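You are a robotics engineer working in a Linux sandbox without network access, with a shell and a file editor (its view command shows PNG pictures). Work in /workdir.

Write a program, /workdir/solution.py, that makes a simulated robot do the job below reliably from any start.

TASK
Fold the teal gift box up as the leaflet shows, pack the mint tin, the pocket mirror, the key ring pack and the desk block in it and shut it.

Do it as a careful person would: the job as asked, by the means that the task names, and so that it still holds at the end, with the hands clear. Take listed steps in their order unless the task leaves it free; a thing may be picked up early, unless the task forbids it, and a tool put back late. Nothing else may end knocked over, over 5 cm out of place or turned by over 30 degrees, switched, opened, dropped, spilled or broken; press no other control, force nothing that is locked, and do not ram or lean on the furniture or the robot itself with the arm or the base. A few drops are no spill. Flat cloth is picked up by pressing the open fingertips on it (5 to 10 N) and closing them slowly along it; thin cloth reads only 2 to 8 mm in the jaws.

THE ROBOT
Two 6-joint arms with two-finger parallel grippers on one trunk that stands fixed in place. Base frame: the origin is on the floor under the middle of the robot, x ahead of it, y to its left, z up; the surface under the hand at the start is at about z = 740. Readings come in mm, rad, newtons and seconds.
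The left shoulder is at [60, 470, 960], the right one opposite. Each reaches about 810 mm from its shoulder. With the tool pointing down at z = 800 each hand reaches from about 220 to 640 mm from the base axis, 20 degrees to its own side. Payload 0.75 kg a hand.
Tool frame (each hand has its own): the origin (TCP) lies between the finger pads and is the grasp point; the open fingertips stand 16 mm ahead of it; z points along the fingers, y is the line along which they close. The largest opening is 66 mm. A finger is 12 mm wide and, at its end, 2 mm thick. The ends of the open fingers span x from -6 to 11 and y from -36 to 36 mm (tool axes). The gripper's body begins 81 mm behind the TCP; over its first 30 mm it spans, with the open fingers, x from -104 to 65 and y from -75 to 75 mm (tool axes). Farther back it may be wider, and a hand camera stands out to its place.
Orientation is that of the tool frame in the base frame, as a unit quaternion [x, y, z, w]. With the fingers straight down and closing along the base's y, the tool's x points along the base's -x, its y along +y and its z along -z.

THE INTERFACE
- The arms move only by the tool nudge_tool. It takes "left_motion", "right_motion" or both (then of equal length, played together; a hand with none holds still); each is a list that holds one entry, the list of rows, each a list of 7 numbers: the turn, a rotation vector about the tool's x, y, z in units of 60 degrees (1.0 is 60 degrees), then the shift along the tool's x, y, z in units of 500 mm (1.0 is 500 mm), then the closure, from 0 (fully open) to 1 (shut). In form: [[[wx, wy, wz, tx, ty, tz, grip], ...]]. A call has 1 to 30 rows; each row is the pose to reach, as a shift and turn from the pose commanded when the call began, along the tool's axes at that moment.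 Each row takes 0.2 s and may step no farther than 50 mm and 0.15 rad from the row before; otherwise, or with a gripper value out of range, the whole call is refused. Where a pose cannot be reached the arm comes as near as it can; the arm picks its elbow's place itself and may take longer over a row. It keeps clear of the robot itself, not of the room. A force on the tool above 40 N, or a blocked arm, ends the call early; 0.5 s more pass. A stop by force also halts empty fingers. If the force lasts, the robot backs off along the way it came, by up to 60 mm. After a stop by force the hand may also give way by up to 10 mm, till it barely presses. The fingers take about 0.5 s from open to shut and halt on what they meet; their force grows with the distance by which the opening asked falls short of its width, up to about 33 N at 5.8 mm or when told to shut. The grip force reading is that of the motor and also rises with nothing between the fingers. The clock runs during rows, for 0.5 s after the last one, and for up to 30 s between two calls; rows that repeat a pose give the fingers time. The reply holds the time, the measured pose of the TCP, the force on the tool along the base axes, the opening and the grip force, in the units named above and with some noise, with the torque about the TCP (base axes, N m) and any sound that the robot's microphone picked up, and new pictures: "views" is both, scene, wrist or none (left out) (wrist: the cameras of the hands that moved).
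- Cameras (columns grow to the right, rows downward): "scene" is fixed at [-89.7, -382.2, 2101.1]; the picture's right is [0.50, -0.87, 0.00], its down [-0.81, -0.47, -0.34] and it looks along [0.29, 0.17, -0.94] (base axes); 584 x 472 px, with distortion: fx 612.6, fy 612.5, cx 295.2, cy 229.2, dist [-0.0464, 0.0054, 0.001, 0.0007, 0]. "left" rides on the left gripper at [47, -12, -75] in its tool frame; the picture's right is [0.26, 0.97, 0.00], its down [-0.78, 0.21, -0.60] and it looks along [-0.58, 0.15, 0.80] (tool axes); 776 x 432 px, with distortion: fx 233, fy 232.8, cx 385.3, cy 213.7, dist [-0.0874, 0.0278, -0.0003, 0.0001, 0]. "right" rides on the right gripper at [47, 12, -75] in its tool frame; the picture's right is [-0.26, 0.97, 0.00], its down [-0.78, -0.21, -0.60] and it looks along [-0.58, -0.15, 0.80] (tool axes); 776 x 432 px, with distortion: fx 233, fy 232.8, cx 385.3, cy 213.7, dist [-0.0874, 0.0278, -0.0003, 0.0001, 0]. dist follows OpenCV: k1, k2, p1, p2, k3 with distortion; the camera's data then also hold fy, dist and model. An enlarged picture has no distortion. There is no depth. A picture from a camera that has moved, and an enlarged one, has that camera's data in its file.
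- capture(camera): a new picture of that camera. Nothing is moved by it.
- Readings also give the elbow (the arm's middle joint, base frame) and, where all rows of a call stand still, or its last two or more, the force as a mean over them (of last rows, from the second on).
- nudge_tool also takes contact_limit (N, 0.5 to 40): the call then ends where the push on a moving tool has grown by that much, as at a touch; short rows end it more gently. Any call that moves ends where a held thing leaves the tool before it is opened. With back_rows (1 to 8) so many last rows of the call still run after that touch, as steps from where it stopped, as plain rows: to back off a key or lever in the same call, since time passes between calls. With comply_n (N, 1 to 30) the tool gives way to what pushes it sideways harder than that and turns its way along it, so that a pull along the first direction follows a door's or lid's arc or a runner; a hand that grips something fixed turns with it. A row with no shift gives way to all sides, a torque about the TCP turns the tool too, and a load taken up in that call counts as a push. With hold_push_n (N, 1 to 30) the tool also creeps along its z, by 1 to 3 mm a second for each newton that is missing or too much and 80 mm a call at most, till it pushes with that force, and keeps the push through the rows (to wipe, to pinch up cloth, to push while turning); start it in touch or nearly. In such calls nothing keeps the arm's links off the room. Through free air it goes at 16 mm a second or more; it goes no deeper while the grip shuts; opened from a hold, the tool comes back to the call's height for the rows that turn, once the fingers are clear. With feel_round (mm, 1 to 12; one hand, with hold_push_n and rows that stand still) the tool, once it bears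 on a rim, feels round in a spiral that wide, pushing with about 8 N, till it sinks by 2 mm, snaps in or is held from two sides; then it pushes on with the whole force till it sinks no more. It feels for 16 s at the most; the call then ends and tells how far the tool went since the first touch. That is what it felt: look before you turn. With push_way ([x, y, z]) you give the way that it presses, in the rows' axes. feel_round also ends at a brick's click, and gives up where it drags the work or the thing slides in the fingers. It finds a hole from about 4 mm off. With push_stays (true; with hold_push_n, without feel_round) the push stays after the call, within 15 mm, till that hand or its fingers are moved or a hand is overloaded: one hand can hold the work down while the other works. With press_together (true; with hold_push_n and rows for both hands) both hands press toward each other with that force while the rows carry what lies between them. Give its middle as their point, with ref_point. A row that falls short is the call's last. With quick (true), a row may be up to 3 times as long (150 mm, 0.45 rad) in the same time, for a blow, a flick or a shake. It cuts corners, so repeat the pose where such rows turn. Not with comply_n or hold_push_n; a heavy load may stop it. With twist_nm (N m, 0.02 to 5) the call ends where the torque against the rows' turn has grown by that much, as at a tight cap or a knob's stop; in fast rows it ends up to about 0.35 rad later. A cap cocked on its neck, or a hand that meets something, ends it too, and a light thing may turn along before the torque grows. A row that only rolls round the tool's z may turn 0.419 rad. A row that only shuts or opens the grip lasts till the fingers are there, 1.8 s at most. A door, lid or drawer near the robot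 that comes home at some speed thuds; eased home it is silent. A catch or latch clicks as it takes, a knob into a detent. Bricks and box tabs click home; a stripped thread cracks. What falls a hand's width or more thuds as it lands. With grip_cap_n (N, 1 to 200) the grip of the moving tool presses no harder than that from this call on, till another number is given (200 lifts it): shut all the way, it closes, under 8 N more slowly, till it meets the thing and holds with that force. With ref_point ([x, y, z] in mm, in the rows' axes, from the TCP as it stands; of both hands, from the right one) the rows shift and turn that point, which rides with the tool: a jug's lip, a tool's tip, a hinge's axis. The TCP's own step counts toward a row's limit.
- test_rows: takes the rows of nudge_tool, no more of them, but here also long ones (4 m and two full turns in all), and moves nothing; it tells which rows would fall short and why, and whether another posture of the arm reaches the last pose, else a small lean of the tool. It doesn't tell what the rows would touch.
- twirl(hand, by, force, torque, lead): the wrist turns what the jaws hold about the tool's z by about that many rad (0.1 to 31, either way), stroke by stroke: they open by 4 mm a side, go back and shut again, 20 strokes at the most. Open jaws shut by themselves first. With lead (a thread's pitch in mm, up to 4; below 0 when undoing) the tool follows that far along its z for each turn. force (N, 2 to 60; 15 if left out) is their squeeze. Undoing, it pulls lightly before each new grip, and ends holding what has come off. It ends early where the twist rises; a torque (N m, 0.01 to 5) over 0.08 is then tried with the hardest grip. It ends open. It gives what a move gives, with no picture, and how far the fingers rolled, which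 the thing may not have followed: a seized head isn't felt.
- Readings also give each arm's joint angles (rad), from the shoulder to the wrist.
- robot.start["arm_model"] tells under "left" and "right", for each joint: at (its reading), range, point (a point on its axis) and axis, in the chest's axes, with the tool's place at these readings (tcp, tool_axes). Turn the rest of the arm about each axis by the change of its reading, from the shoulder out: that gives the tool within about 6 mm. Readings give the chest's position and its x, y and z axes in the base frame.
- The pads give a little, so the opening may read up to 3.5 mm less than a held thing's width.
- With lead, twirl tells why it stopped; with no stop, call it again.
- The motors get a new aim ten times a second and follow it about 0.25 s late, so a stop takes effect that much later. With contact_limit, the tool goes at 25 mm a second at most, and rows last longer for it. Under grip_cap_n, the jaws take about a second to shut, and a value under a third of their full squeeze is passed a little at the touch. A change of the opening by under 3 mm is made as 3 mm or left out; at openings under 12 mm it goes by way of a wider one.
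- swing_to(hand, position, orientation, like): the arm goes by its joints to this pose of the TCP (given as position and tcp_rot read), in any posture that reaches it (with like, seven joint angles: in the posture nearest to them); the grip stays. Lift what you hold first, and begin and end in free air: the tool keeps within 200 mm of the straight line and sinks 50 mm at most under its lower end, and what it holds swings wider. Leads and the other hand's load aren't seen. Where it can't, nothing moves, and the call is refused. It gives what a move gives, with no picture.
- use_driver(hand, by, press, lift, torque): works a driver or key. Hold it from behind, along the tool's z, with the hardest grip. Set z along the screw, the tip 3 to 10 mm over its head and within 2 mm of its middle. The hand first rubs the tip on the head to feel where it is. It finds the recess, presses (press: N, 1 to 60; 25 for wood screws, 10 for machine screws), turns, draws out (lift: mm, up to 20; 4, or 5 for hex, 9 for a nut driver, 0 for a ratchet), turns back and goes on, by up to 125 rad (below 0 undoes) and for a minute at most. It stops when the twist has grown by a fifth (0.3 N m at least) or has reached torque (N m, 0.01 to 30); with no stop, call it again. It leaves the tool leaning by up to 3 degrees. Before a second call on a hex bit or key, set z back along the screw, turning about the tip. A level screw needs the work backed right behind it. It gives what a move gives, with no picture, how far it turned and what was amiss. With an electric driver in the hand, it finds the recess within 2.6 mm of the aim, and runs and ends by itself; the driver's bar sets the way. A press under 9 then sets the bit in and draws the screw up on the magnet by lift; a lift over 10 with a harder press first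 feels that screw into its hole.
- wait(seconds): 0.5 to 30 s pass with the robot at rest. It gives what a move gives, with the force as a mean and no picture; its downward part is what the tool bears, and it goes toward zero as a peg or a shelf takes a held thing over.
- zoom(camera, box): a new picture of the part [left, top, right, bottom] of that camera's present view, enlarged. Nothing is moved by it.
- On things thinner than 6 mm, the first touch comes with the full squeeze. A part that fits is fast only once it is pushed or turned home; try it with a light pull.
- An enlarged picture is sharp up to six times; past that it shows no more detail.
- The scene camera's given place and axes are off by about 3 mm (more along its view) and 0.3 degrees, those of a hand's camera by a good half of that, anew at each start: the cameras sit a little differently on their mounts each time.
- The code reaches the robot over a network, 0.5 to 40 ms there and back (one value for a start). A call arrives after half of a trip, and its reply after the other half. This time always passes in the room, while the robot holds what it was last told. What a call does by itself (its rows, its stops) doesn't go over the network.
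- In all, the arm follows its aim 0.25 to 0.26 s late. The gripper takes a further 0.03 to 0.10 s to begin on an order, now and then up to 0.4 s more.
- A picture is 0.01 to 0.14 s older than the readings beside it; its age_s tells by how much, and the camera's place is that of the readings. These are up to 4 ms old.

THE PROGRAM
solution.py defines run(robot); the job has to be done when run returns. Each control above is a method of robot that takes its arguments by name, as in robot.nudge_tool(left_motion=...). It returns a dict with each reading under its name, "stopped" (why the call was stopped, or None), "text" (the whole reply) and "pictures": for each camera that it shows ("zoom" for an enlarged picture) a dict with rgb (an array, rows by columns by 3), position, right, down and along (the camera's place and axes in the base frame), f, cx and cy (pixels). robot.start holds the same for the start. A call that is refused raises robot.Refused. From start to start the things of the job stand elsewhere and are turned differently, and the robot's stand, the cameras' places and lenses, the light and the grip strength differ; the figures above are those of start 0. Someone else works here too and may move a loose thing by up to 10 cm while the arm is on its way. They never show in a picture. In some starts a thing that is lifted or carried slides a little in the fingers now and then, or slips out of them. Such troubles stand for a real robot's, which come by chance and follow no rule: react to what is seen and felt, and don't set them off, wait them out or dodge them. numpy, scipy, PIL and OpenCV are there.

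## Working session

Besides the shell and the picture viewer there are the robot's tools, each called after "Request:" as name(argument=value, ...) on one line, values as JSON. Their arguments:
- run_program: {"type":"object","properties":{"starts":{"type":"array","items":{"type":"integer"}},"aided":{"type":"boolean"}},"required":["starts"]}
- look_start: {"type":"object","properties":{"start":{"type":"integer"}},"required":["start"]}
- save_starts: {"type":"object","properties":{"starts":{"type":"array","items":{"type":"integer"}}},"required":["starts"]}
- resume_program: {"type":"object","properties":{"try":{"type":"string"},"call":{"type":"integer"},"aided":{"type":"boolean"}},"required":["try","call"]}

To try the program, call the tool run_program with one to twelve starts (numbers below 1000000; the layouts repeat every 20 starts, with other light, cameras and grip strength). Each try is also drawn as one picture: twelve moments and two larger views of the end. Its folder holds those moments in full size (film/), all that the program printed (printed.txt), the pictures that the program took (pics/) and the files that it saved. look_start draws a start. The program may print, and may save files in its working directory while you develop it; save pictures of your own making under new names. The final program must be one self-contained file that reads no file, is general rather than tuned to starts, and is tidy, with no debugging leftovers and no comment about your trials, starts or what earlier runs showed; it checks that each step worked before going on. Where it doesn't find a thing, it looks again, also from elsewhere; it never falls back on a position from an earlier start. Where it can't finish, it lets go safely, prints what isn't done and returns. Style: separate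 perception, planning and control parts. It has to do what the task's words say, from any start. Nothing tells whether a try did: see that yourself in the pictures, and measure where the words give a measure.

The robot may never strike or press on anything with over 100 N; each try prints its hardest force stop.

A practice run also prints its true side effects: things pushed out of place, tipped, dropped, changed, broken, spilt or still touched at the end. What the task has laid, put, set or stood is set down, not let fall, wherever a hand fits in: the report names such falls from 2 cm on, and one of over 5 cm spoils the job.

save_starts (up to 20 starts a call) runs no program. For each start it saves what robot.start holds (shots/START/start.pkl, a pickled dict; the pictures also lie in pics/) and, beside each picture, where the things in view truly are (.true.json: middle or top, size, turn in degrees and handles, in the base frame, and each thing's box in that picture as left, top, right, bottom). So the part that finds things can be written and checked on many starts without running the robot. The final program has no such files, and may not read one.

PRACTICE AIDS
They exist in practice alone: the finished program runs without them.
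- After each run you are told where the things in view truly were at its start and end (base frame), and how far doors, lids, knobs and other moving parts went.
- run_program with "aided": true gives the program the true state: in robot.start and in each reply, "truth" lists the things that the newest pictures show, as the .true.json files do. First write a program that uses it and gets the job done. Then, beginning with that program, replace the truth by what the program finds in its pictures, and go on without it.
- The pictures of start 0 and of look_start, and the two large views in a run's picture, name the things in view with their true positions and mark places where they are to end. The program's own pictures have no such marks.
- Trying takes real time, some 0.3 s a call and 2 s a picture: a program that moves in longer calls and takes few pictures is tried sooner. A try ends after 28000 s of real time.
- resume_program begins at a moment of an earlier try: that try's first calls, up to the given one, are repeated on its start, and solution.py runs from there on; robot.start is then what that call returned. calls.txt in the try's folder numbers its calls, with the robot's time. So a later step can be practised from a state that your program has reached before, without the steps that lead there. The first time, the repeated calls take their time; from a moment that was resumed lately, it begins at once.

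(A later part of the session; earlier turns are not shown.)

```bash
        return picture, inv(self.hands[side].reading) @ camera_pose(picture)

    def scene_picture(self, window):
        reply = self.robot.zoom(camera='scene', box=[int(round(edge)) for edge in window])
        return self.note(reply)['pictures']['zoom']
'''
open(p,'w').write(s)
EOF
cat > src/60_job.py <<'EOF'


# ============================================================================
# The job
# ============================================================================

class GiveUp(Exception):
    """A step could not be done."""


def attempts(count, complaint):
    yield from range(count)
    raise GiveUp(complaint)


# Where the box has to stand (x, y, yaw) so that the hands reach each part of the work.
FAR_SIDE = table_pose(340, -218, 178)
NEAR_SIDE = table_pose(388, -218, 174)
EARS = table_pose(370, -212, 180)
FRONT_WALL = table_pose(330, -205, 180)
LOCKING = table_pose(335, -140, 180)
FAR_WING = table_pose(365, -140, 180)
NEAR_WING = table_pose(405, -140, 180)
PACKING = table_pose(328, -124, 190)


class Job:
    def __init__(self, robot):
        self.rig = Rig(robot)
        self.hands = self.rig.hands
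        self.scene = View(robot.start['pictures']['scene'], camera_pose(robot.start['pictures']['scene']))
        self.scene_error = np.eye(4)
        self.box = Box(table_pose(350, -170, 175))
        self.sights = {}

    def steps(self):
        return [('finding the blank', self.find_blank),
                ('folding the far side', self.fold_far_side),
                ('folding the near side', self.fold_near_side),
                ('folding the ears', self.fold_ears),
                ('raising the front wall', self.raise_front),
                ('locking the front wall', self.lock_front),
                ('creasing the wings and the flap', self.crease_lid_flaps),
                ('raising the back wall', self.raise_back),
                ('packing the items', self.pack),
                ('shutting the lid', self.shut)]

    # ---- seeing ----

    def scene_view(self, margin=60):
        """The scene camera's picture, enlarged about the box."""
        frames = self.box.panel_frames()
        corners = np.vstack([apply(frames[name], panel.outline) for name, panel in PANELS.items()])
        pixels = self.scene.pixels(np.vstack([corners + margin * way for way in (X, -X, Y, -Y)]))
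        size = np.array(self.scene.evidence.shape[::-1], float)
        low, high = np.clip([pixels.min(0), pixels.max(0)], 0, size)
        half = size / 2 * max(((high - low) / size).max(), 0.2)
        middle = np.clip((low + high) / 2, half, size - half)
        picture = self.rig.scene_picture([*(middle - half), *(middle + half)])
        return View(picture, self.scene_error @ camera_pose(picture))

    def hand_view(self, side):
        picture, mount = self.rig.hand_picture(side)
        hand = self.hands[side]
        return View(picture, hand.tool @ mount @ hand.mount, (1.5, 0.4))

    def look(self, side, *searches):
        """Find the box and its folds, as they lie to the given hand."""
        views = [self.hand_view(side), self.scene_view()]
        fit = track(self.box, views, searches)
        if sum(fit.matches) < 70:
            raise Stopped('the box is not seen clearly')
        error = views[0].eye @ inv(fit.eyes[0])
        below = np.r_[self.hands[side].tool[:2, 3], TABLE]
        level = shifted(about(below, turn(UP, heading(error[:3, 0]))), (apply(error, below) - below) * [1, 1, 0])
        self.box = Box(level @ fit.box.frame, fit.box.angles)

    # ---- moving ----

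    def choose(self, side, options, steps_of):
        """Of several ways to do a thing, the reachable one that turns the wrist least."""
        hand, best = self.hands[side], None
        for option in options:
            steps = steps_of(option)
            joints, cost = hand.chain.posture(steps[0].tool), 0.0
            for step in steps:
                if joints is not None:
                    joints = hand.chain.inverse(step.tool, joints)
                if joints is not None:
                    cost = max(cost, abs(joints[5]) + 0.3 * abs(joints[5] - hand.aim[5]))
            if joints is not None and (best is None or cost < best[0]):
                best = cost, option
        if best is None:
            raise Stopped(f'the {side} hand cannot reach its work')
        return best[1]

    def withdraw(self, side):
        """Let go after a stop and rise clear of the work."""
        hand = self.hands[side]
        start = hand.tool
        if start[2, 3] < TABLE + 85:
            wider = min(hand.width + 12, MAX_OPENING) if hand.width > 1 else 0
            for step in (Step(shifted(start, 5 * UP), wider, rows=3),
                         Step(shifted(start, 45 * UP - 45 * start[:3, 2]))):
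                with contextlib.suppress(Stopped):
                    self.rig.move(**{side: [step]})
        self.rig.anchor(side)

    @contextlib.contextmanager
    def guard(self, *sides):
        """If a motion is stopped, take these hands off the work and go on after the block."""
        try:
            yield
        except Stopped:
            for side in sides:
                self.withdraw(side)

    def park(self, side):
        if gap(self.hands[side].tool, parking_pose(side))[0] > 40:
            self.rig.travel(side, parking_pose(side))

    def stands_at(self, station, leeway=16):
        shift, swing = gap(self.box.frame, station)
        return shift < leeway and swing < leeway / 220

    def bring_to(self, station):
        if self.stands_at(station):
            return
        if self.box.angles['left side'] < 70:
            self.drag(station)
        else:
            self.carry(station)
        self.box.frame = station

    def drag(self, goal):
        """Press both ends of the blank and slide it to a pose."""
        plans = {'left': Slide('left', self.box.frame, goal, (0, -172)),
                 'right': Slide('right', self.box.frame, goal, (-65, 178))}
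        for side, plan in plans.items():
            self.rig.travel(side, plan.above().tool, 0)
        self.rig.move(**{side: plan.touch() for side, plan in plans.items()})
        before = {side: self.hands[side].tool for side in plans}
        self.rig.move(pace=18, **{side: plan.draw() for side, plan in plans.items()})
        for side, plan in plans.items():
            plan.make_up((self.hands[side].tool - before[side])[:3, 3])
        self.rig.move(pace=18, **{side: plan.finish() for side, plan in plans.items()})
        self.park('left')

    def carry(self, goal):
        """Shift and turn the box by a standing side, which is the far one if the hand reaches it."""
        def plan_for(sign):
            return Carry(self.box, wall, goal, sign)

        too_far = norm((self.box.crease('left side')[0] - SHOULDERS['right'])[:2]) > 580
        wall = 'right side' if too_far and self.box.angles['right side'] > 70 else 'left side'
        sign = self.choose('right', (1, -1), lambda sign: plan_for(sign).take() + plan_for(sign).draw())
        self.rig.travel('right', Carry.over(plan_for(sign).grasp), 44, height=90)
        self.look('right')
        plan = plan_for(sign)
        self.rig.move(right=[Step(plan.over(plan.grasp))] + plan.take(), grip_cap_n=20)
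        self.rig.move(pace=16, right=plan.draw())
        self.rig.move(right=plan.leave())

    # ---- the blank ----

    def find_blank(self):
        """Find the flat blank, and learn from it how far off the arms' readings are."""
        view = self.scene
        for _ in attempts(3, 'the blank is not found'):
            self.box.frame = locate(self.box, [view], reach=220, swing=60)
            fit = track(self.box, [view], [])
            if fit.matches[0] > 150:
                break
            for side in self.hands:
                self.park(side)
            view = self.scene_view(margin=600)
        self.box = fit.box
        sightings = []
        for side, other in (('right', 'left'), ('left', 'right')):
            self.park(other)
            self.learn_arm(side, sightings)

    def learn_arm(self, side, sightings):
        hand, seen = self.hands[side], 0
        for _ in attempts(2, f'the {side} camera does not see the blank'):
            for goal in calibration_poses(side, self.box):
                with self.guard(side):
                    self.rig.travel(side, goal, MAX_OPENING, height=0)
                    seen += self.add_sighting(hand, sightings)
            if seen >= 4:
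                return

    def add_sighting(self, hand, sightings):
        self.box = track(self.box, [self.scene_view()], []).box
        picture, mount = self.rig.hand_picture(hand.side)
        found = sight_blank(self.box, View(picture, hand.tool @ mount @ hand.mount, (15, 4)))
        if found is None:
            return False
        sightings.append(Sighting(hand.side, hand.joints, mount, inv(self.scene_error) @ found[0], found[1]))
        chains = {side: arm.chain for side, arm in self.hands.items()}
        arms, scene_error = calibrate(chains, sightings, self.box.point(0, 90))
        for side, arm in self.hands.items():
            arm.offsets, arm.mount = arms[side]
        self.box.frame = scene_error @ inv(self.scene_error) @ self.box.frame
        self.scene_error = scene_error
        return True

    # ---- flaps ----

    def fold_flap(self, names, goal, station, searches, along=0.0, roll=48):
        """Fold a flap up from the table stroke by stroke, until it stays at the goal angle."""
        def stroke_for(sign):
            return FlapStroke(self.box, names, along, sign)

        deepest = overfold(goal + 7)
        for _ in attempts(14, f'the {names[-1]} does not come up'):
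            with self.guard('right', 'left'):
                self.bring_to(station)
                sign = self.choose('right', (1, -1), lambda sign: [
                    stroke_for(sign).step(2, part, CARD) for part in (0, 25, roll)])
                self.rig.travel('right', stroke_for(sign).above(75).tool, MAX_OPENING, height=90)
                self.look('right', *searches)
                stroke = stroke_for(sign)
                if stroke.angle >= goal:
                    return
                if not self.stands_at(station, 24):
                    continue
                if stroke.angle < 22:
                    self.pry(stroke, stroke.angle < 3.5 * len(names))
                elif stroke.angle < 68:
                    self.pinch_and_roll(stroke, roll, 6 * (len(names) - 1))
                    roll = min(roll + 4, 48)
                else:
                    self.fold_over(stroke, deepest)
                    deepest = min(deepest + 4, 168)

    def approach_flap(self, stroke):
        self.rig.move(right=[stroke.above(60), stroke.above(6), stroke.above(6)])
        self.rig.trim('right')

    def pry(self, stroke, flat):
        """A flap that lies flat gives the fingertip little hold, so it is lifted gently."""
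        self.approach_flap(stroke)
        self.rig.move(right=stroke.take_edge() + stroke.lift(stroke.LEVEL, 3, 2), grip_cap_n=10)
        if flat:
            stages = (3, 10, 1.5, 17, 3), (10, 17, 1, 18, 3), (17, 47, 1.2, 19, 6)
        else:
            stages = (3, 20, 3, 17, 0), (20, 47, 2, 20, 6)
        for start, end, per_row, squeeze, pause in stages:
            self.rig.move(right=stroke.lift(start, end, per_row), pace=45, grip_cap_n=squeeze)
            if stroke.angle < 10 and self.hands['right'].squeeze < 3:
                break
            if pause:
                self.rig.wait(pause)
        self.rig.move(right=stroke.let_down(end), pace=45)

    def pinch_and_roll(self, stroke, roll, slack):
        self.approach_flap(stroke)
        self.rig.move(right=stroke.pinch(26), grip_cap_n=200)
        self.rig.move(right=stroke.roll_over(roll), pace=45)
        self.rig.wait(8)
        self.rig.move(right=stroke.roll_back(roll, springback(90 + roll) - 88 - slack), pace=45)

    def fold_over(self, stroke, angle):
        self.rig.move(right=[stroke.astride(70), stroke.astride(56, rows=2)])
        self.rig.trim('right')
        self.rig.move(right=stroke.fold_over(angle), pace=45, grip_cap_n=200)
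        self.rig.wait(8)
        self.rig.move(right=stroke.come_back(angle), pace=45)

    def fold_side(self, hand, station, along):
        searches = [angles_of(hand + ' side', 0, 104)] + [
            angles_of(f'{hand} {end} ear', -50, 10) for end in ('front', 'back')]
        self.fold_flap([hand + ' side'], 86, station, searches, along)

    def fold_far_side(self):
        self.fold_side('left', FAR_SIDE, 0)

    def fold_near_side(self):
        self.fold_side('right', NEAR_SIDE, -65)

    def fold_ears(self):
        for name, goal in (('right front ear', 79), ('left front ear', 79),
                           ('left back ear', 62), ('right back ear', 62)):
            self.fold_ear(name, goal)

    def fold_ear(self, name, goal):
        def stroke_for(sign):
            return EarStroke(self.box, name, sign)

        strokes = 0
        for _ in attempts(9, f'the {name} does not fold in'):
            with self.guard('right'):
                self.bring_to(EARS)
                sign = self.choose('right', (1, -1), lambda sign: stroke_for(sign).swing_in())
                stroke = stroke_for(sign)
                self.rig.travel('right', stroke.step(stroke.start, 75).tool, MAX_OPENING, height=90)
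                self.look('right', angles_of(name, -60, 110))
                if self.box.angles[name] >= goal - 5 * max(strokes - 2, 0):
                    return
                stroke = stroke_for(sign)
                self.rig.move(right=[stroke.step(stroke.start, 65)] * 2)
                self.rig.move(right=stroke.swing_in(), grip_cap_n=15)
                self.rig.wait(4)
                self.rig.move(right=stroke.swing_back())
                self.box.angles[name] = springback(stroke.end)
                strokes += 1

    # ---- the front wall ----

    def look_at_front(self, side):
        shapes = [(11, 56), (29, 72), (45, 75), (84, 95)]
        self.look(side, [{'front wall': float(angle), 'wall top': top, 'inner wall': inner}
                         for angle in range(0, 93, 3) for top, inner in shapes],
                  angles_of('left side', 72, 96), angles_of('right side', 72, 96))

    def get_under_front(self, station, along):
        """Hold the base with the right hand and bring the left one down before the front wall."""
        self.bring_to(station)
        sign = self.choose('left', (1, -1), lambda sign: FrontWall(self.box, sign, along).raise_wall())
        self.rig.travel('right', hold_from_behind(self.box).above().tool, 0, height=90)
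        self.look_at_front('right')
        hold = hold_from_behind(self.box)
        self.rig.move(right=[hold.above()] + hold.take())
        self.rig.travel('left', FrontWall(self.box, sign, along).entry(90).tool, MAX_OPENING)
        self.look_at_front('left')
        plan = FrontWall(self.box, sign, along)
        self.rig.move(left=[plan.entry(70), plan.entry(8), plan.entry(8)], grip_cap_n=200)
        self.rig.trim('left')
        return hold, plan

    def work_front(self, hold, steps, **options):
        """The left hand works while the right one braces the base against it."""
        braces = [hold.press(-0.5 * step.wrench[:3] * [1, 1, 0]) for step in steps]
        self.rig.move(left=steps, right=braces, **options)

    def raise_front(self):
        """Crease the inner wall, then the front wall, so that both stay part way up."""
        search = [{'wall top': 0.15 * angle, 'inner wall': 0.85 * angle} for angle in range(0, 111, 2)]
        self.fold_flap(['wall top', 'inner wall'], 58, EARS, [search], roll=34)
        for _ in attempts(4, 'the front wall does not come up'):
            with self.guard('left', 'right'):
                hold, plan = self.get_under_front(FRONT_WALL, 0)
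                self.work_front(hold, plan.scoop() + plan.raise_wall())
                self.rig.wait(6)
                self.work_front(hold, plan.lower_wall())
                self.rig.move(right=hold.leave())
                self.look_at_front('left')
            self.park('left')
            if self.box.angles['front wall'] > 30:
                return

    def lock_front(self):
        """Roll the inner wall over the ears and press its tabs home."""
        left = self.hands['left']
        for _ in attempts(6, 'the tabs of the front wall do not click'):
            with self.guard('right', 'left'):
                hold, plan = self.get_under_front(LOCKING, 70)
                self.work_front(hold, plan.scoop() + plan.raise_wall())
                if gap(left.tool, left.aimed_tool)[0] > 2.5:
                    self.rig.trim('left')
                self.work_front(hold, plan.roll_over())
                self.work_front(hold, plan.squeeze(24, 6) + plan.squeeze(24, 6)[:1], grip_cap_n=12)
                self.rig.move(right=hold.leave())
                self.press_tabs(plan)
                self.rig.move(left=plan.leave())
            self.park('left')
            with self.guard('right'):
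                self.rig.travel('right', hold_from_behind(self.box).above().tool, height=110)
                self.look_at_front('right')
                if self.box.angles['front wall'] > 82:
                    return

    def press_tabs(self, plan):
        """The left hand pinches both walls at one end; the right one presses the other end down."""
        left, back = self.hands['left'], self.box.direction(Y)
        self.box.frame = shifted(self.box.frame, 0.75 * ((left.tool - left.aimed_tool)[:3, 3] @ back) * back)
        ridge = press_ridge(self.box, 0)
        self.rig.travel('right', ridge.above(44).tool, 0, height=110)
        self.rig.move(right=[ridge.above(6, rows=3)] * 2)
        self.rig.trim('right')
        self.rig.move(right=[press_ridge(self.box, force).press(rows=3) for force in (16, 26, 34, 38, 38)])
        clicks = self.rig.clicks
        for height, force in ((18, 20), (10, 28)):
            self.rig.move(left=plan.squeeze(height, force))
        if self.rig.clicks == clicks:
            self.rig.wait(5)
        away = Step(shifted(ridge.above(80).tool, 150 * back))
        self.rig.move(right=[ridge.above(5, rows=5), ridge.above(50), away])

    # ---- the back wall and the lid ----

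    def crease_lid_flaps(self):
        """The wings must stand square to enter the box; the flap stays wider, so that it grips."""
        for name, goal, station, along in (('left lid wing', 88, FAR_WING, 20),
                                           ('right lid wing', 88, NEAR_WING, -28),
                                           ('lid flap', 72, NEAR_WING, -12)):
            self.fold_flap([name], goal, station, [angles_of(name, 0, 108)], along)

    def look_at_lid(self, side):
        self.look(side, [{'back wall': float(wall), 'lid': float(total - wall)}
                         for total in range(0, 185, 4)
                         for wall in (min(share * total, 89) for share in (0.45, 0.58, 0.72))])

    def raise_back(self):
        """With the left hand on the base: clear the back ears out of the way, then raise the back wall."""
        for _ in attempts(5, 'the back wall does not come up'):
            with self.guard('right', 'left'):
                self.bring_to(PACKING)
                self.rig.travel('right', shifted(hold_from_behind(self.box).above().tool,
                                                 120 * self.box.direction(Y) + 60 * UP), 0, height=90)
                self.rig.travel('left', hold_from_front(self.box).above().tool, 0)
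                self.look_at_lid('left')
                hold = hold_from_front(self.box)
                self.rig.move(left=[hold.above()] + hold.take())
                if self.box.lid_angle < 8:
                    for name in ('right back ear', 'left back ear'):
                        self.push_ear(name)
                    self.lift_lid()
                self.raise_lid()
                self.rig.move(left=hold.leave())
                self.look_at_lid('left')
                if self.box.lid_angle > 32:
                    return

    def push_ear(self, name):
        for pushes in range(3):
            sign = self.choose('right', (1, -1), lambda sign: EarPush(self.box, name, sign).push())
            plan = EarPush(self.box, name, sign)
            self.rig.travel('right', plan.step(min(plan.start, 50), 70).tool, 0, height=90)
            self.look('right', angles_of(name, 30, 116))
            if self.box.angles[name] > 88 or pushes == 2:
                return
            plan = EarPush(self.box, name, sign)
            self.rig.move(right=[plan.step(plan.start, 70)] + plan.push())
            self.rig.trim('right')
            self.rig.wait(5)
            self.rig.move(right=plan.leave())

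    def lift_lid(self):
        sign = self.choose('right', (1, -1), lambda sign: LidLift(self.box, sign).up())
        self.rig.travel('right', Carry.over(LidLift(self.box, sign).flap.grasp), 44, height=90)
        self.look('right')
        plan = LidLift(self.box, sign)
        self.rig.move(right=[Step(Carry.over(plan.flap.grasp))] + plan.flap.take(), grip_cap_n=20)
        self.rig.move(right=plan.up())
        self.rig.wait(5)
        self.rig.move(right=plan.down())
        self.look_at_lid('right')
        if self.box.lid_angle < 8:
            raise Stopped('the lid has sunk back')

    def get_behind_lid(self, sweep_for, end):
        sign = self.choose('right', (1, -1), lambda sign: sweep_for(self.box, sign).sweep(
            self.box.lid_angle, end, stride=15))
        plan = sweep_for(self.box, sign)
        self.rig.travel('right', plan.entry(plan.first).tool, 0, height=150 + 0.9 * plan.first)
        self.rig.move(right=plan.enter())
        return plan

    def raise_lid(self):
        plan = self.get_behind_lid(raising_sweep, 115)
        self.rig.move(right=plan.sweep(plan.first, 115))
        self.rig.wait(6)
        self.rig.move(right=plan.sweep(115, 48, 3, stride=8) + [plan.at(44, 30), plan.entry(40)])

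    # ---- packing ----

    def survey_items(self, again):
        views = []
        for goal in survey_poses(again):
            self.rig.travel('left', goal, MAX_OPENING)
            views.append(self.hand_view('left'))
        self.sights = find_items(views + self.views_into_box(), (400, 90), 290)

    def views_into_box(self):
        self.rig.travel('left', overlooking_pose(self.box), MAX_OPENING)
        return [self.hand_view('left')]

    def is_packed(self, name, views):
        sight = item_candidates(views, name, self.box.point(*ITEMS[name].slot), 14, 1.0)[0]
        return sight.score > CLEARLY_SEEN

    def pack(self):
        for name in ITEMS:
            for number in attempts(6, f'the {name} is not in the box'):
                with self.guard('left'):
                    if number or name not in self.sights:
                        self.survey_items(number > 0 and number % 2 == 0)
                    self.transfer(name)
                    if self.is_packed(name, self.views_into_box()):
                        break

    def transfer(self, name):
        def plan_for(way):
            return Transfer(self.box, name, self.sights[name], *way)

        def key_steps(way):
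            plan = plan_for(way)
            return [plan.hover()] + plan.take()[:1]

        left, item = self.hands['left'], ITEMS[name]
        lean = 28 if item.slot[1] > 0 else 16
        way = self.choose('left', [(spin, lean) for spin in range(0, 360, item.spin)], key_steps)
        self.rig.travel('left', plan_for(way).hover().tool, MAX_OPENING, height=100)
        self.sights[name] = find_item_near(self.hand_view('left'), name, self.sights[name])
        if self.sights[name].score < CLEARLY_SEEN:
            raise Stopped(f'the {name} is not where it was')
        plan = plan_for(way)
        self.rig.move(left=plan.descend())
        self.rig.trim('left')
        self.rig.move(left=plan.take(), grip_cap_n=9)
        if abs(left.width - item.width + 1) > 5:
            raise Stopped(f'the {name} is not in the fingers')
        self.rig.move(left=plan.lift(), loaded=True)
        self.rig.travel('left', plan.over_slot().tool, height=0, loaded=True)
        self.rig.move(left=plan.lower(), loaded=True)
        self.rig.trim('left')
        self.rig.move(left=plan.set_down())
        self.rig.move(left=plan.leave())

    # ---- shutting ----

    def shut(self):
        for _ in attempts(5, 'the lid does not stay shut'):
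            with self.guard('left', 'right'):
                self.sweep_shut()
            self.rig.travel('left', overlooking_pose(self.box), MAX_OPENING) if False else None
            for side in self.hands:
                self.park(side)
            self.rig.wait(5)
            with self.guard():
                self.look_at_lid('right')
                if self.box.lid_angle > 174:
                    return

    def sweep_shut(self):
        sign = self.choose('left', (1, -1), lambda sign: FrontWall(self.box, sign).tuck())
        self.rig.travel('left', FrontWall(self.box, sign).backstop(70, 8).tool, 0)
        self.look_at_lid('left')
        front = FrontWall(self.box, sign)
        self.rig.move(left=[front.backstop(70, 8), front.backstop(0, 8), front.backstop(0, 8)])
        self.rig.trim('left')
        self.rig.move(left=[front.backstop()] * 2)
        lid = self.get_behind_lid(shutting_sweep, 180)
        try:
            self.rig.move(right=lid.sweep(lid.first, 163))
            self.rig.move(left=front.tuck())
            self.rig.move(right=[lid.at(168, rows=3), lid.at(172, rows=3)], left=front.guide_down())
            self.rig.move(left=front.back_to_wall())
            self.rig.move(right=lid.sweep(172, 178))
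            self.rig.move(right=[lid.at(180, 0, force, rows=4) for force in (10, 10, 24, 24)])
            self.rig.wait(3)
            self.rig.move(right=[lid.at(180, 3, 0, rows=4), lid.at(180, 20, 0, rows=4), lid.at(180, 60, 0)])
        except Stopped:
            self.rig.move(right=lid.sweep(lid.reached(self.hands['right'].tool), 95, 6, stride=8))
            raise
        self.rig.move(left=[front.backstop(0, 8), front.backstop(80, 8)])

    def let_go(self):
        for side in self.hands:
            with contextlib.suppress(Stopped, self.rig.robot.Refused):
                self.withdraw(side)
                self.park(side)


def run(robot):
    job = Job(robot)
    steps = job.steps()
    for number, (_, step) in enumerate(steps):
        try:
            step()
        except (GiveUp, Stopped, robot.Refused) as reason:
            job.let_go()
            print(f'Stopped: {reason}. Not done:', ', '.join(name for name, _ in steps[number:]))
            return
    print('The box is folded, packed and shut.')
EOF
sed -i '/if False else None/d' src/60_job.py
cat > dev/harness.py <<'EOF'

# ---------------------------------------------------------------- dev harness
import glob, os, pickle, time, traceback
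cv2.setNumThreads(1)
np.set_printoptions(precision=1, suppress=True, linewidth=170)
_LOG = open('out.txt', 'w')
def log(*a): print(*a, file=_LOG, flush=True)
def V(v, p=1): return '[' + ' '.join('%.*f' % (p, x) for x in np.ravel(v)) + ']'
class Proxy:
    def __init__(s, robot): s.r = robot; s.start = robot.start; s.n = 0; s.t = robot.start['time_s']; s.truth = {}; s.Refused = getattr(robot, 'Refused', KeyError)
    def __getattr__(s, name):
        def call(**k):
            r = getattr(s.r, name)(**k); s.n += 1; s.t = r.get('time_s', s.t)
            if r.get('pictures'): s.truth.update({tname(t): t for t in r.get('truth') or []})
            t = [l[:130] for l in r.get('text', '').splitlines() if not l.startswith(('left_', 'right_', 'time_s', 'chest')) and len(l) > 3 and 'joints allow' not in l and 'stops so far' not in l and 'picture' not in l and '.png' not in l]
            if t and not r.get('pictures'): log('  TEXT', s.n, t)
            return r
        return call
def tname(t): return t['name'].replace('teal gift box', '').strip()
def short(n): return ''.join(w[0] for w in n.split())
def anc(n):
    p = PANELS[n].parent
    return [] if p in (None, 'base') else [p] + anc(p)
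def truth_box(box, T):
    box = Box(box.frame, box.angles)
    for n in FOLDS:
        if n in T: box.angles[n] = T[n]['now']
    if '' in T: box.frame = table_pose(*T['']['centre'][:2], T['']['yaw'])
    if 'lid' in T and 'back wall' not in T:
        d = apply(inv(box.frame), T['lid']['pivot']) - PANELS['back wall'].crease
        a = math.degrees(math.asin(np.clip(d[2] / 51.7, -1, 1))); box.angles['back wall'] = a if a < 55 else math.degrees(math.acos(np.clip(d[1] / 51.7, -1, 1)))
    x0 = np.r_[box.frame[:2, 3], heading(box.frame[:3, 0])]
    def res(x):
        b = Box(table_pose(*x), box.angles); F = b.panel_frames(); r = list((x - x0) * .001)
        if '' in T: r += list(x[:2] - T['']['centre'][:2]) + [wrap(x[2] - T['']['yaw'])]
        for n in ('left side', 'right side', 'front wall', 'back wall'):
            if n in T:
                p = PANELS[n]; ax = b.direction(np.cross(p.outward, UP)); d = np.array(T[n]['pivot']) - apply(b.frame, p.crease)
                r += list((d - ax * (d @ ax) * n.endswith('side'))[:2])
        return r
    box.frame = table_pose(*least_squares(res, x0, loss='soft_l1').x)
    return box
def xyz(F): return np.r_[F[:2, 3], heading(F[:3, 0]) % 360]
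def pack_view(v):
    p = dict(v.picture); p['rgb'] = cv2.imencode('.jpg', p['rgb'], [1, 97])[1]
    return p, v.eye, tuple(v.slack[[0, 3]])
_track = track
def track(box, views, searches):
    fit = _track(box, views, searches); track.last = (box, views, searches, fit); return fit
_look = Job.look
def dev_look(self, side, *searches):
    R = self.rig.robot; R.truth = {}
    try: _look(self, side, *searches)
    finally:
        box, views, searches, fit = track.last; tb = truth_box(self.box, R.truth); A = self.box.angles
        pickle.dump(dict(prior=(box.frame, box.angles), views=[pack_view(v) for v in views], searches=searches, truth=(tb.frame, tb.angles), seen=[n for n in R.truth if n in PANELS], side=side), open('look_%04d.pkl' % R.n, 'wb'))
        unk = [n for o in searches for n in o[0]]; d = xyz(self.box.frame) - xyz(tb.frame)
        txt = ' '.join('%s=%.0f%s' % (short(n), A[n], '(%.0f!)' % tb.angles[n] if abs(A[n] - tb.angles[n]) > 2.5 else '') for n in FOLDS if n in unk and abs(A[n]) + abs(tb.angles[n]) > 1 or abs(A[n] - tb.angles[n]) > 4)
        log('t%.0f c%d %s' % (R.t, R.n, side[0]), V(xyz(self.box.frame), 0), 'e' + V(d), 'z%.1f' % (fit.eyes[0] - views[0].eye)[2, 3], fit.matches, txt)
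Job.look = dev_look
_guard = Job.guard
@contextlib.contextmanager
def dev_guard(self, *sides):
    with _guard(self, *sides):
        try: yield
        except Stopped as e:
            log('  STOP c%d' % self.rig.robot.n, [f.name for f in traceback.extract_tb(e.__traceback__)][1:4], str(e)[:60]); raise
Job.guard = dev_guard
_send = Rig.send
_TR = open('trace.txt', 'w')
def dev_send(self, rows, **k):
    n0 = self.robot.n
    try: _send(self, rows, **k)
    finally:
        st = [f.name for f in traceback.extract_stack()[:-1] if f.name not in ('move', '<module>', 'run', 'dev_look')][-2:]
        print('c%d' % self.robot.n, '/'.join(st), *['%s e%s F%s w%.1f s%.0f' % (s[0], V((h.tool - h.aimed_tool)[:3, 3]), V(h.force, 0), h.width, h.squeeze) for s, h in self.hands.items() if s in rows], file=_TR, flush=True)
Rig.send = dev_send
_hv = Job.hand_view
def dev_hand_view(self, side):
    v = _hv(self, side); R = self.rig.robot
    if traceback.extract_stack()[-2].name != 'look':
        pickle.dump(dict(view=pack_view(v), truth={n: R.truth[n] for n in R.truth if n in ITEMS}, box=self.box.frame, by=traceback.extract_stack()[-2].name), open('item_%04d.pkl' % R.n, 'wb'))
    return v
Job.hand_view = dev_hand_view
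def sight_text(n, s):
    t = _R.truth.get(n); sp = ITEMS[n].spin
    return '%s %.2f ' % (n[:4], s.score) + (V([s.x - t['centre'][0], s.y - t['centre'][1], (s.yaw - t['yaw'] + sp / 2) % sp - sp / 2], 0) if t else V(s[1:], 0))
_fi, _fn = find_items, find_item_near
def find_items(*a):
    F = _fi(*a); log('  c%d survey' % _R.n, *[sight_text(n, s) for n, s in F.items()]); return F
def find_item_near(view, name, *a, **k):
    s = _fn(view, name, *a, **k); log('  c%d near' % _R.n, sight_text(name, s)); return s
_cal = calibrate
def calibrate(chains, S, c):
    arms, sc = _cal(chains, S, c); pickle.dump((S, c, {k: vars(v) for k, v in chains.items()}) if 0 else ([tuple(s) for s in S], c, {k: vars(v) for k, v in chains.items()}), open('cal.pkl', 'wb'))
    E = np.array([(chains[s.side].forward(s.joints + arms[s.side][0]) @ s.mount @ arms[s.side][1] - sc @ s.eye)[:3, 3] for s in S])
    calibrate.text = 'cal n=%d ' % len(S) + ' '.join(k[0] + V(np.degrees(a[0])) + V(a[1][:3, 3]) for k, a in arms.items()) + ' scene' + V(apply(sc, c) - c) + ' res' + V(E.std(0))
    return arms, sc
def ckpt(job, name):
    R = job.rig.robot
    d = {k: v for k, v in vars(job).items() if k not in ('rig', 'hands', 'box', 'scene', 'sights')}
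    H = {s: ({k: v for k, v in vars(h).items() if k != 'chain'}, vars(h.chain)) for s, h in job.hands.items()}
    pickle.dump(dict(job=d, hands=H, box=vars(job.box), t=R.t, n=R.n, scene=job.scene.picture, new=1), open(f'ck_{name}.pkl', 'wb')); log('CKPT', name, 'call', R.n, 't %.0f' % R.t, 'wall %.0f cpu %.0f' % (time.time() - T0, time.process_time()))
def load(job, d, R):
    vars(job).update(d['job']); job.rig = Rig.__new__(Rig); job.rig.robot = R; job.rig.clicks = 0; job.rig.hands = job.hands = {}
    for s, (v, c) in d['hands'].items():
        h = job.hands[s] = Hand.__new__(Hand); vars(h).update(v); h.chain = Chain.__new__(Chain); vars(h.chain).update(c)
    job.box = Box(None); vars(job.box).update(d['box']); R.n = d['n']; job.scene = View(d['scene'], camera_pose(d['scene'])); job.sights = {}
def begin(robot):
    global _R
    R = _R = Proxy(robot)
    if robot.start['time_s'] == 0: return Job(R), None
    for f in ([DRY] if 'DRY' in globals() else sorted(glob.glob('/workdir/runs/*/ck_*.pkl'))[::-1]):
        d = pickle.load(open(f, 'rb'))
        if 'new' in d and ('DRY' in globals() or abs(d['t'] - R.t) < 2.5 and all(np.allclose(d['hands'][s][0]['reading'][:3, 3], robot.start[s + '_position'], atol=.6) for s in ('left', 'right'))):
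            job = Job.__new__(Job); load(job, d, R); log('resumed', f); return job, os.path.basename(f)[3:-4]
    raise RuntimeError('no checkpoint')
def stages(job): return [f for _, f in job.steps()]
def run(robot):
    global T0
    T0 = time.time(); job, done = begin(robot); S = stages(job); names = [f.__name__ for f in S]
    try:
        for f in S[names.index(done) + 1 if done in names else 0:]:
            f()
            if f.__name__ == 'find_blank': log(getattr(calibrate, 'text', ''))
            ckpt(job, f.__name__)
        log('DONE')
    except Exception as e:
        log('FAILED', e if isinstance(e, GiveUp) else traceback.format_exc()[-700:])
        if 'DRY' in globals(): raise
    log('end wall %.0f' % (time.time() - T0))
EOF
cat > dev/b.sh <<'EOF'
#!/bin/bash
cd /workdir; cat src/*.py dev/harness.py "$@" > solution.py
EOF
cat > dev/dry.py <<'EOF'
# kinematic dry run of solution.py with a toy world.  usage: dry.py START | runs/NNN/ck_x.pkl
import sys,pickle,os,json,traceback,numpy as np
arg=sys.argv[1];ck=None if arg.isdigit() else os.path.abspath(arg);os.makedirs('/tmp/dry',exist_ok=True);os.chdir('/tmp/dry')
g={'DRY':ck};exec(open('/workdir/solution.py').read(),g);s0=arg if not ck else str(int(ck.split('start')[1].split('/')[0])%20)
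start=pickle.load(open(f'/workdir/shots/{s0}/start.pkl','rb'));T={t['name']:t for t in json.load(open(f'/workdir/shots/{s0}/pics/000_scene.true.json'))['things']}
if ck: start['time_s']=1
Job=g['Job'];Sight=g['Sight'];sim=[0]
class R:
    Refused=KeyError
    def __getattr__(s,n):
        def f(**k):
            for key in ('left_motion','right_motion'):
                if key in k: rows=np.array(k[key][0]);assert len(rows)<=30 and np.isfinite(rows).all()
            sim[0]+=k.get('seconds',0)+(len(rows)*.2+.5 if n=='nudge_tool' else 0)
            return {'stopped':None,'text':'','pictures':{},'time_s':sim[0]}
        return f
r=R();r.start=start;held=[None];lo={}
def note(s,r):
    for h in s.hands.values(): h.joints=h.aim;h.reading=h.chain.forward(h.aim);h.width=h.opening if h.opening>0 or not held[0] else held[0]
    return r
g['Rig'].note=note
def after(name,f):
    o=getattr(Job,name)
    def w(j,*a,**k):
        x=o(j,*a,**k);f(j,*a);return x
    w.__name__=name;setattr(Job,name,w)
cur=[None];o_ff=Job.fold_flap
def ff(j,names,*a,**k): cur[0]=names;return o_ff(j,names,*a,**k)
Job.fold_flap=ff
def setf(a): return lambda j,*_:j.box.angles.update({cur[0][-1]:a})
after('pry',setf(30));after('pinch_and_roll',setf(78));after('fold_over',setf(90))
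def up(**k): return lambda j,*_:j.box.angles.update({n.replace('_',' '):v for n,v in k.items()})
after('press_tabs',up(front_wall=90,wall_top=84,inner_wall=95));after('raise_lid',up(back_wall=32,lid=12));after('sweep_shut',up(back_wall=90,lid=90))
def look(j,side,*s):
    st=[f.name for f in traceback.extract_stack()];A=j.box.angles
    if st[-3]=='raise_front': A['front wall']=50
    if st[-3]=='lift_lid' and s: A['back wall']=6;A['lid']=7
    if st[-2]=='push_ear': n=list(s[0][0])[0];A[n]+=12
    if st[-3]=='fold_side' and A[cur[0][0]]>85:
        for n in s[1:]: A[list(n[0])[0]]=-32
Job.look=look
def find_blank(j):
    j.box.frame=g['table_pose'](*T['teal gift box']['centre'][:2],T['teal gift box']['yaw'])
    for side,other in (('right','left'),('left','right')):
        j.park(other)
        for p in g['calibration_poses'](side,j.box):
            with j.guard(side): j.rig.travel(side,p,66,height=0)
Job.find_blank=find_blank
Job.hand_view=lambda j,s:None;Job.scene_view=lambda j,**k:None
g['find_items']=lambda *a:{n:Sight(1,*T[n]['centre'][:2],T[n]['yaw']) if n in T else Sight(1,400,150,0) for n in g['ITEMS']}
def near(v,n,s,*a,**k): held[0]=g['ITEMS'][n].width;return s
g['find_item_near']=near
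def packed(j,*a): held[0]=None;return True
Job.is_packed=packed
if 'dry_hook' in g: g['dry_hook'](globals())
try: g['run'](r)
finally: print(arg,'sim %.0f'%sim[0],[l[:170] for l in open('out.txt') if 'CKPT' not in l and 'end wall' not in l][:4])
EOF
dev/b.sh; python3 dev/dry.py 10
```

```text
10 sim 819 ["  STOP c10 ['find_blank', 'travel', 'posture'] the left hand cannot reach [400.  20. 860.]\n", '\n', 'DONE\n']
```

```bash
cd /workdir && ls && wc -l src/*.py dev/*.py && cat dev/b.sh && cat dev/o.sh && ls runs | tail -5
```

```text
dev
pics
runs
shots
solution.py
src
start0
    97 src/10_geometry.py
   108 src/20_box.py
   277 src/30_perception.py
   147 src/35_items.py
   521 src/40_planning.py
   288 src/50_control.py
   576 src/60_job.py
    57 dev/dry.py
    13 dev/e1.py
    19 dev/e10.py
    21 dev/e11.py
    31 dev/e12.py
    34 dev/e13.py
    34 dev/e14.py
    11 dev/e15.py
    17 dev/e2.py
    16 dev/e3.py
    11 dev/e4.py
    30 dev/e5.py
    17 dev/e6.py
    33 dev/e7.py
    23 dev/e8.py
    21 dev/e9.py
   131 dev/harness.py
     7 dev/ik.py
   123 dev/lib0.py
    70 dev/lib1.py
    70 dev/lib2.py
    13 dev/mont.py
    15 dev/p0.py
    12 dev/s1.py
   118 dev/s2.py
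     9 dev/s3.py
    13 dev/t1.py
    30 dev/t2.py
    12 dev/t3.py
    20 dev/t4.py
    13 dev/top.py
    66 dev/vis0.py
    66 dev/vis1.py
  3190 total
#!/bin/bash
cd /workdir; cat src/*.py dev/harness.py "$@" > solution.py
#!/bin/bash
cd /workdir; n=$(ls runs | tail -1 | cut -c1-3); for d in runs/${n}_*; do echo $d; cut -c1-${1:-200} $d/out.txt; done; date +%T
053_start10
054_start10
055_start10
056_start10
057_start10
```

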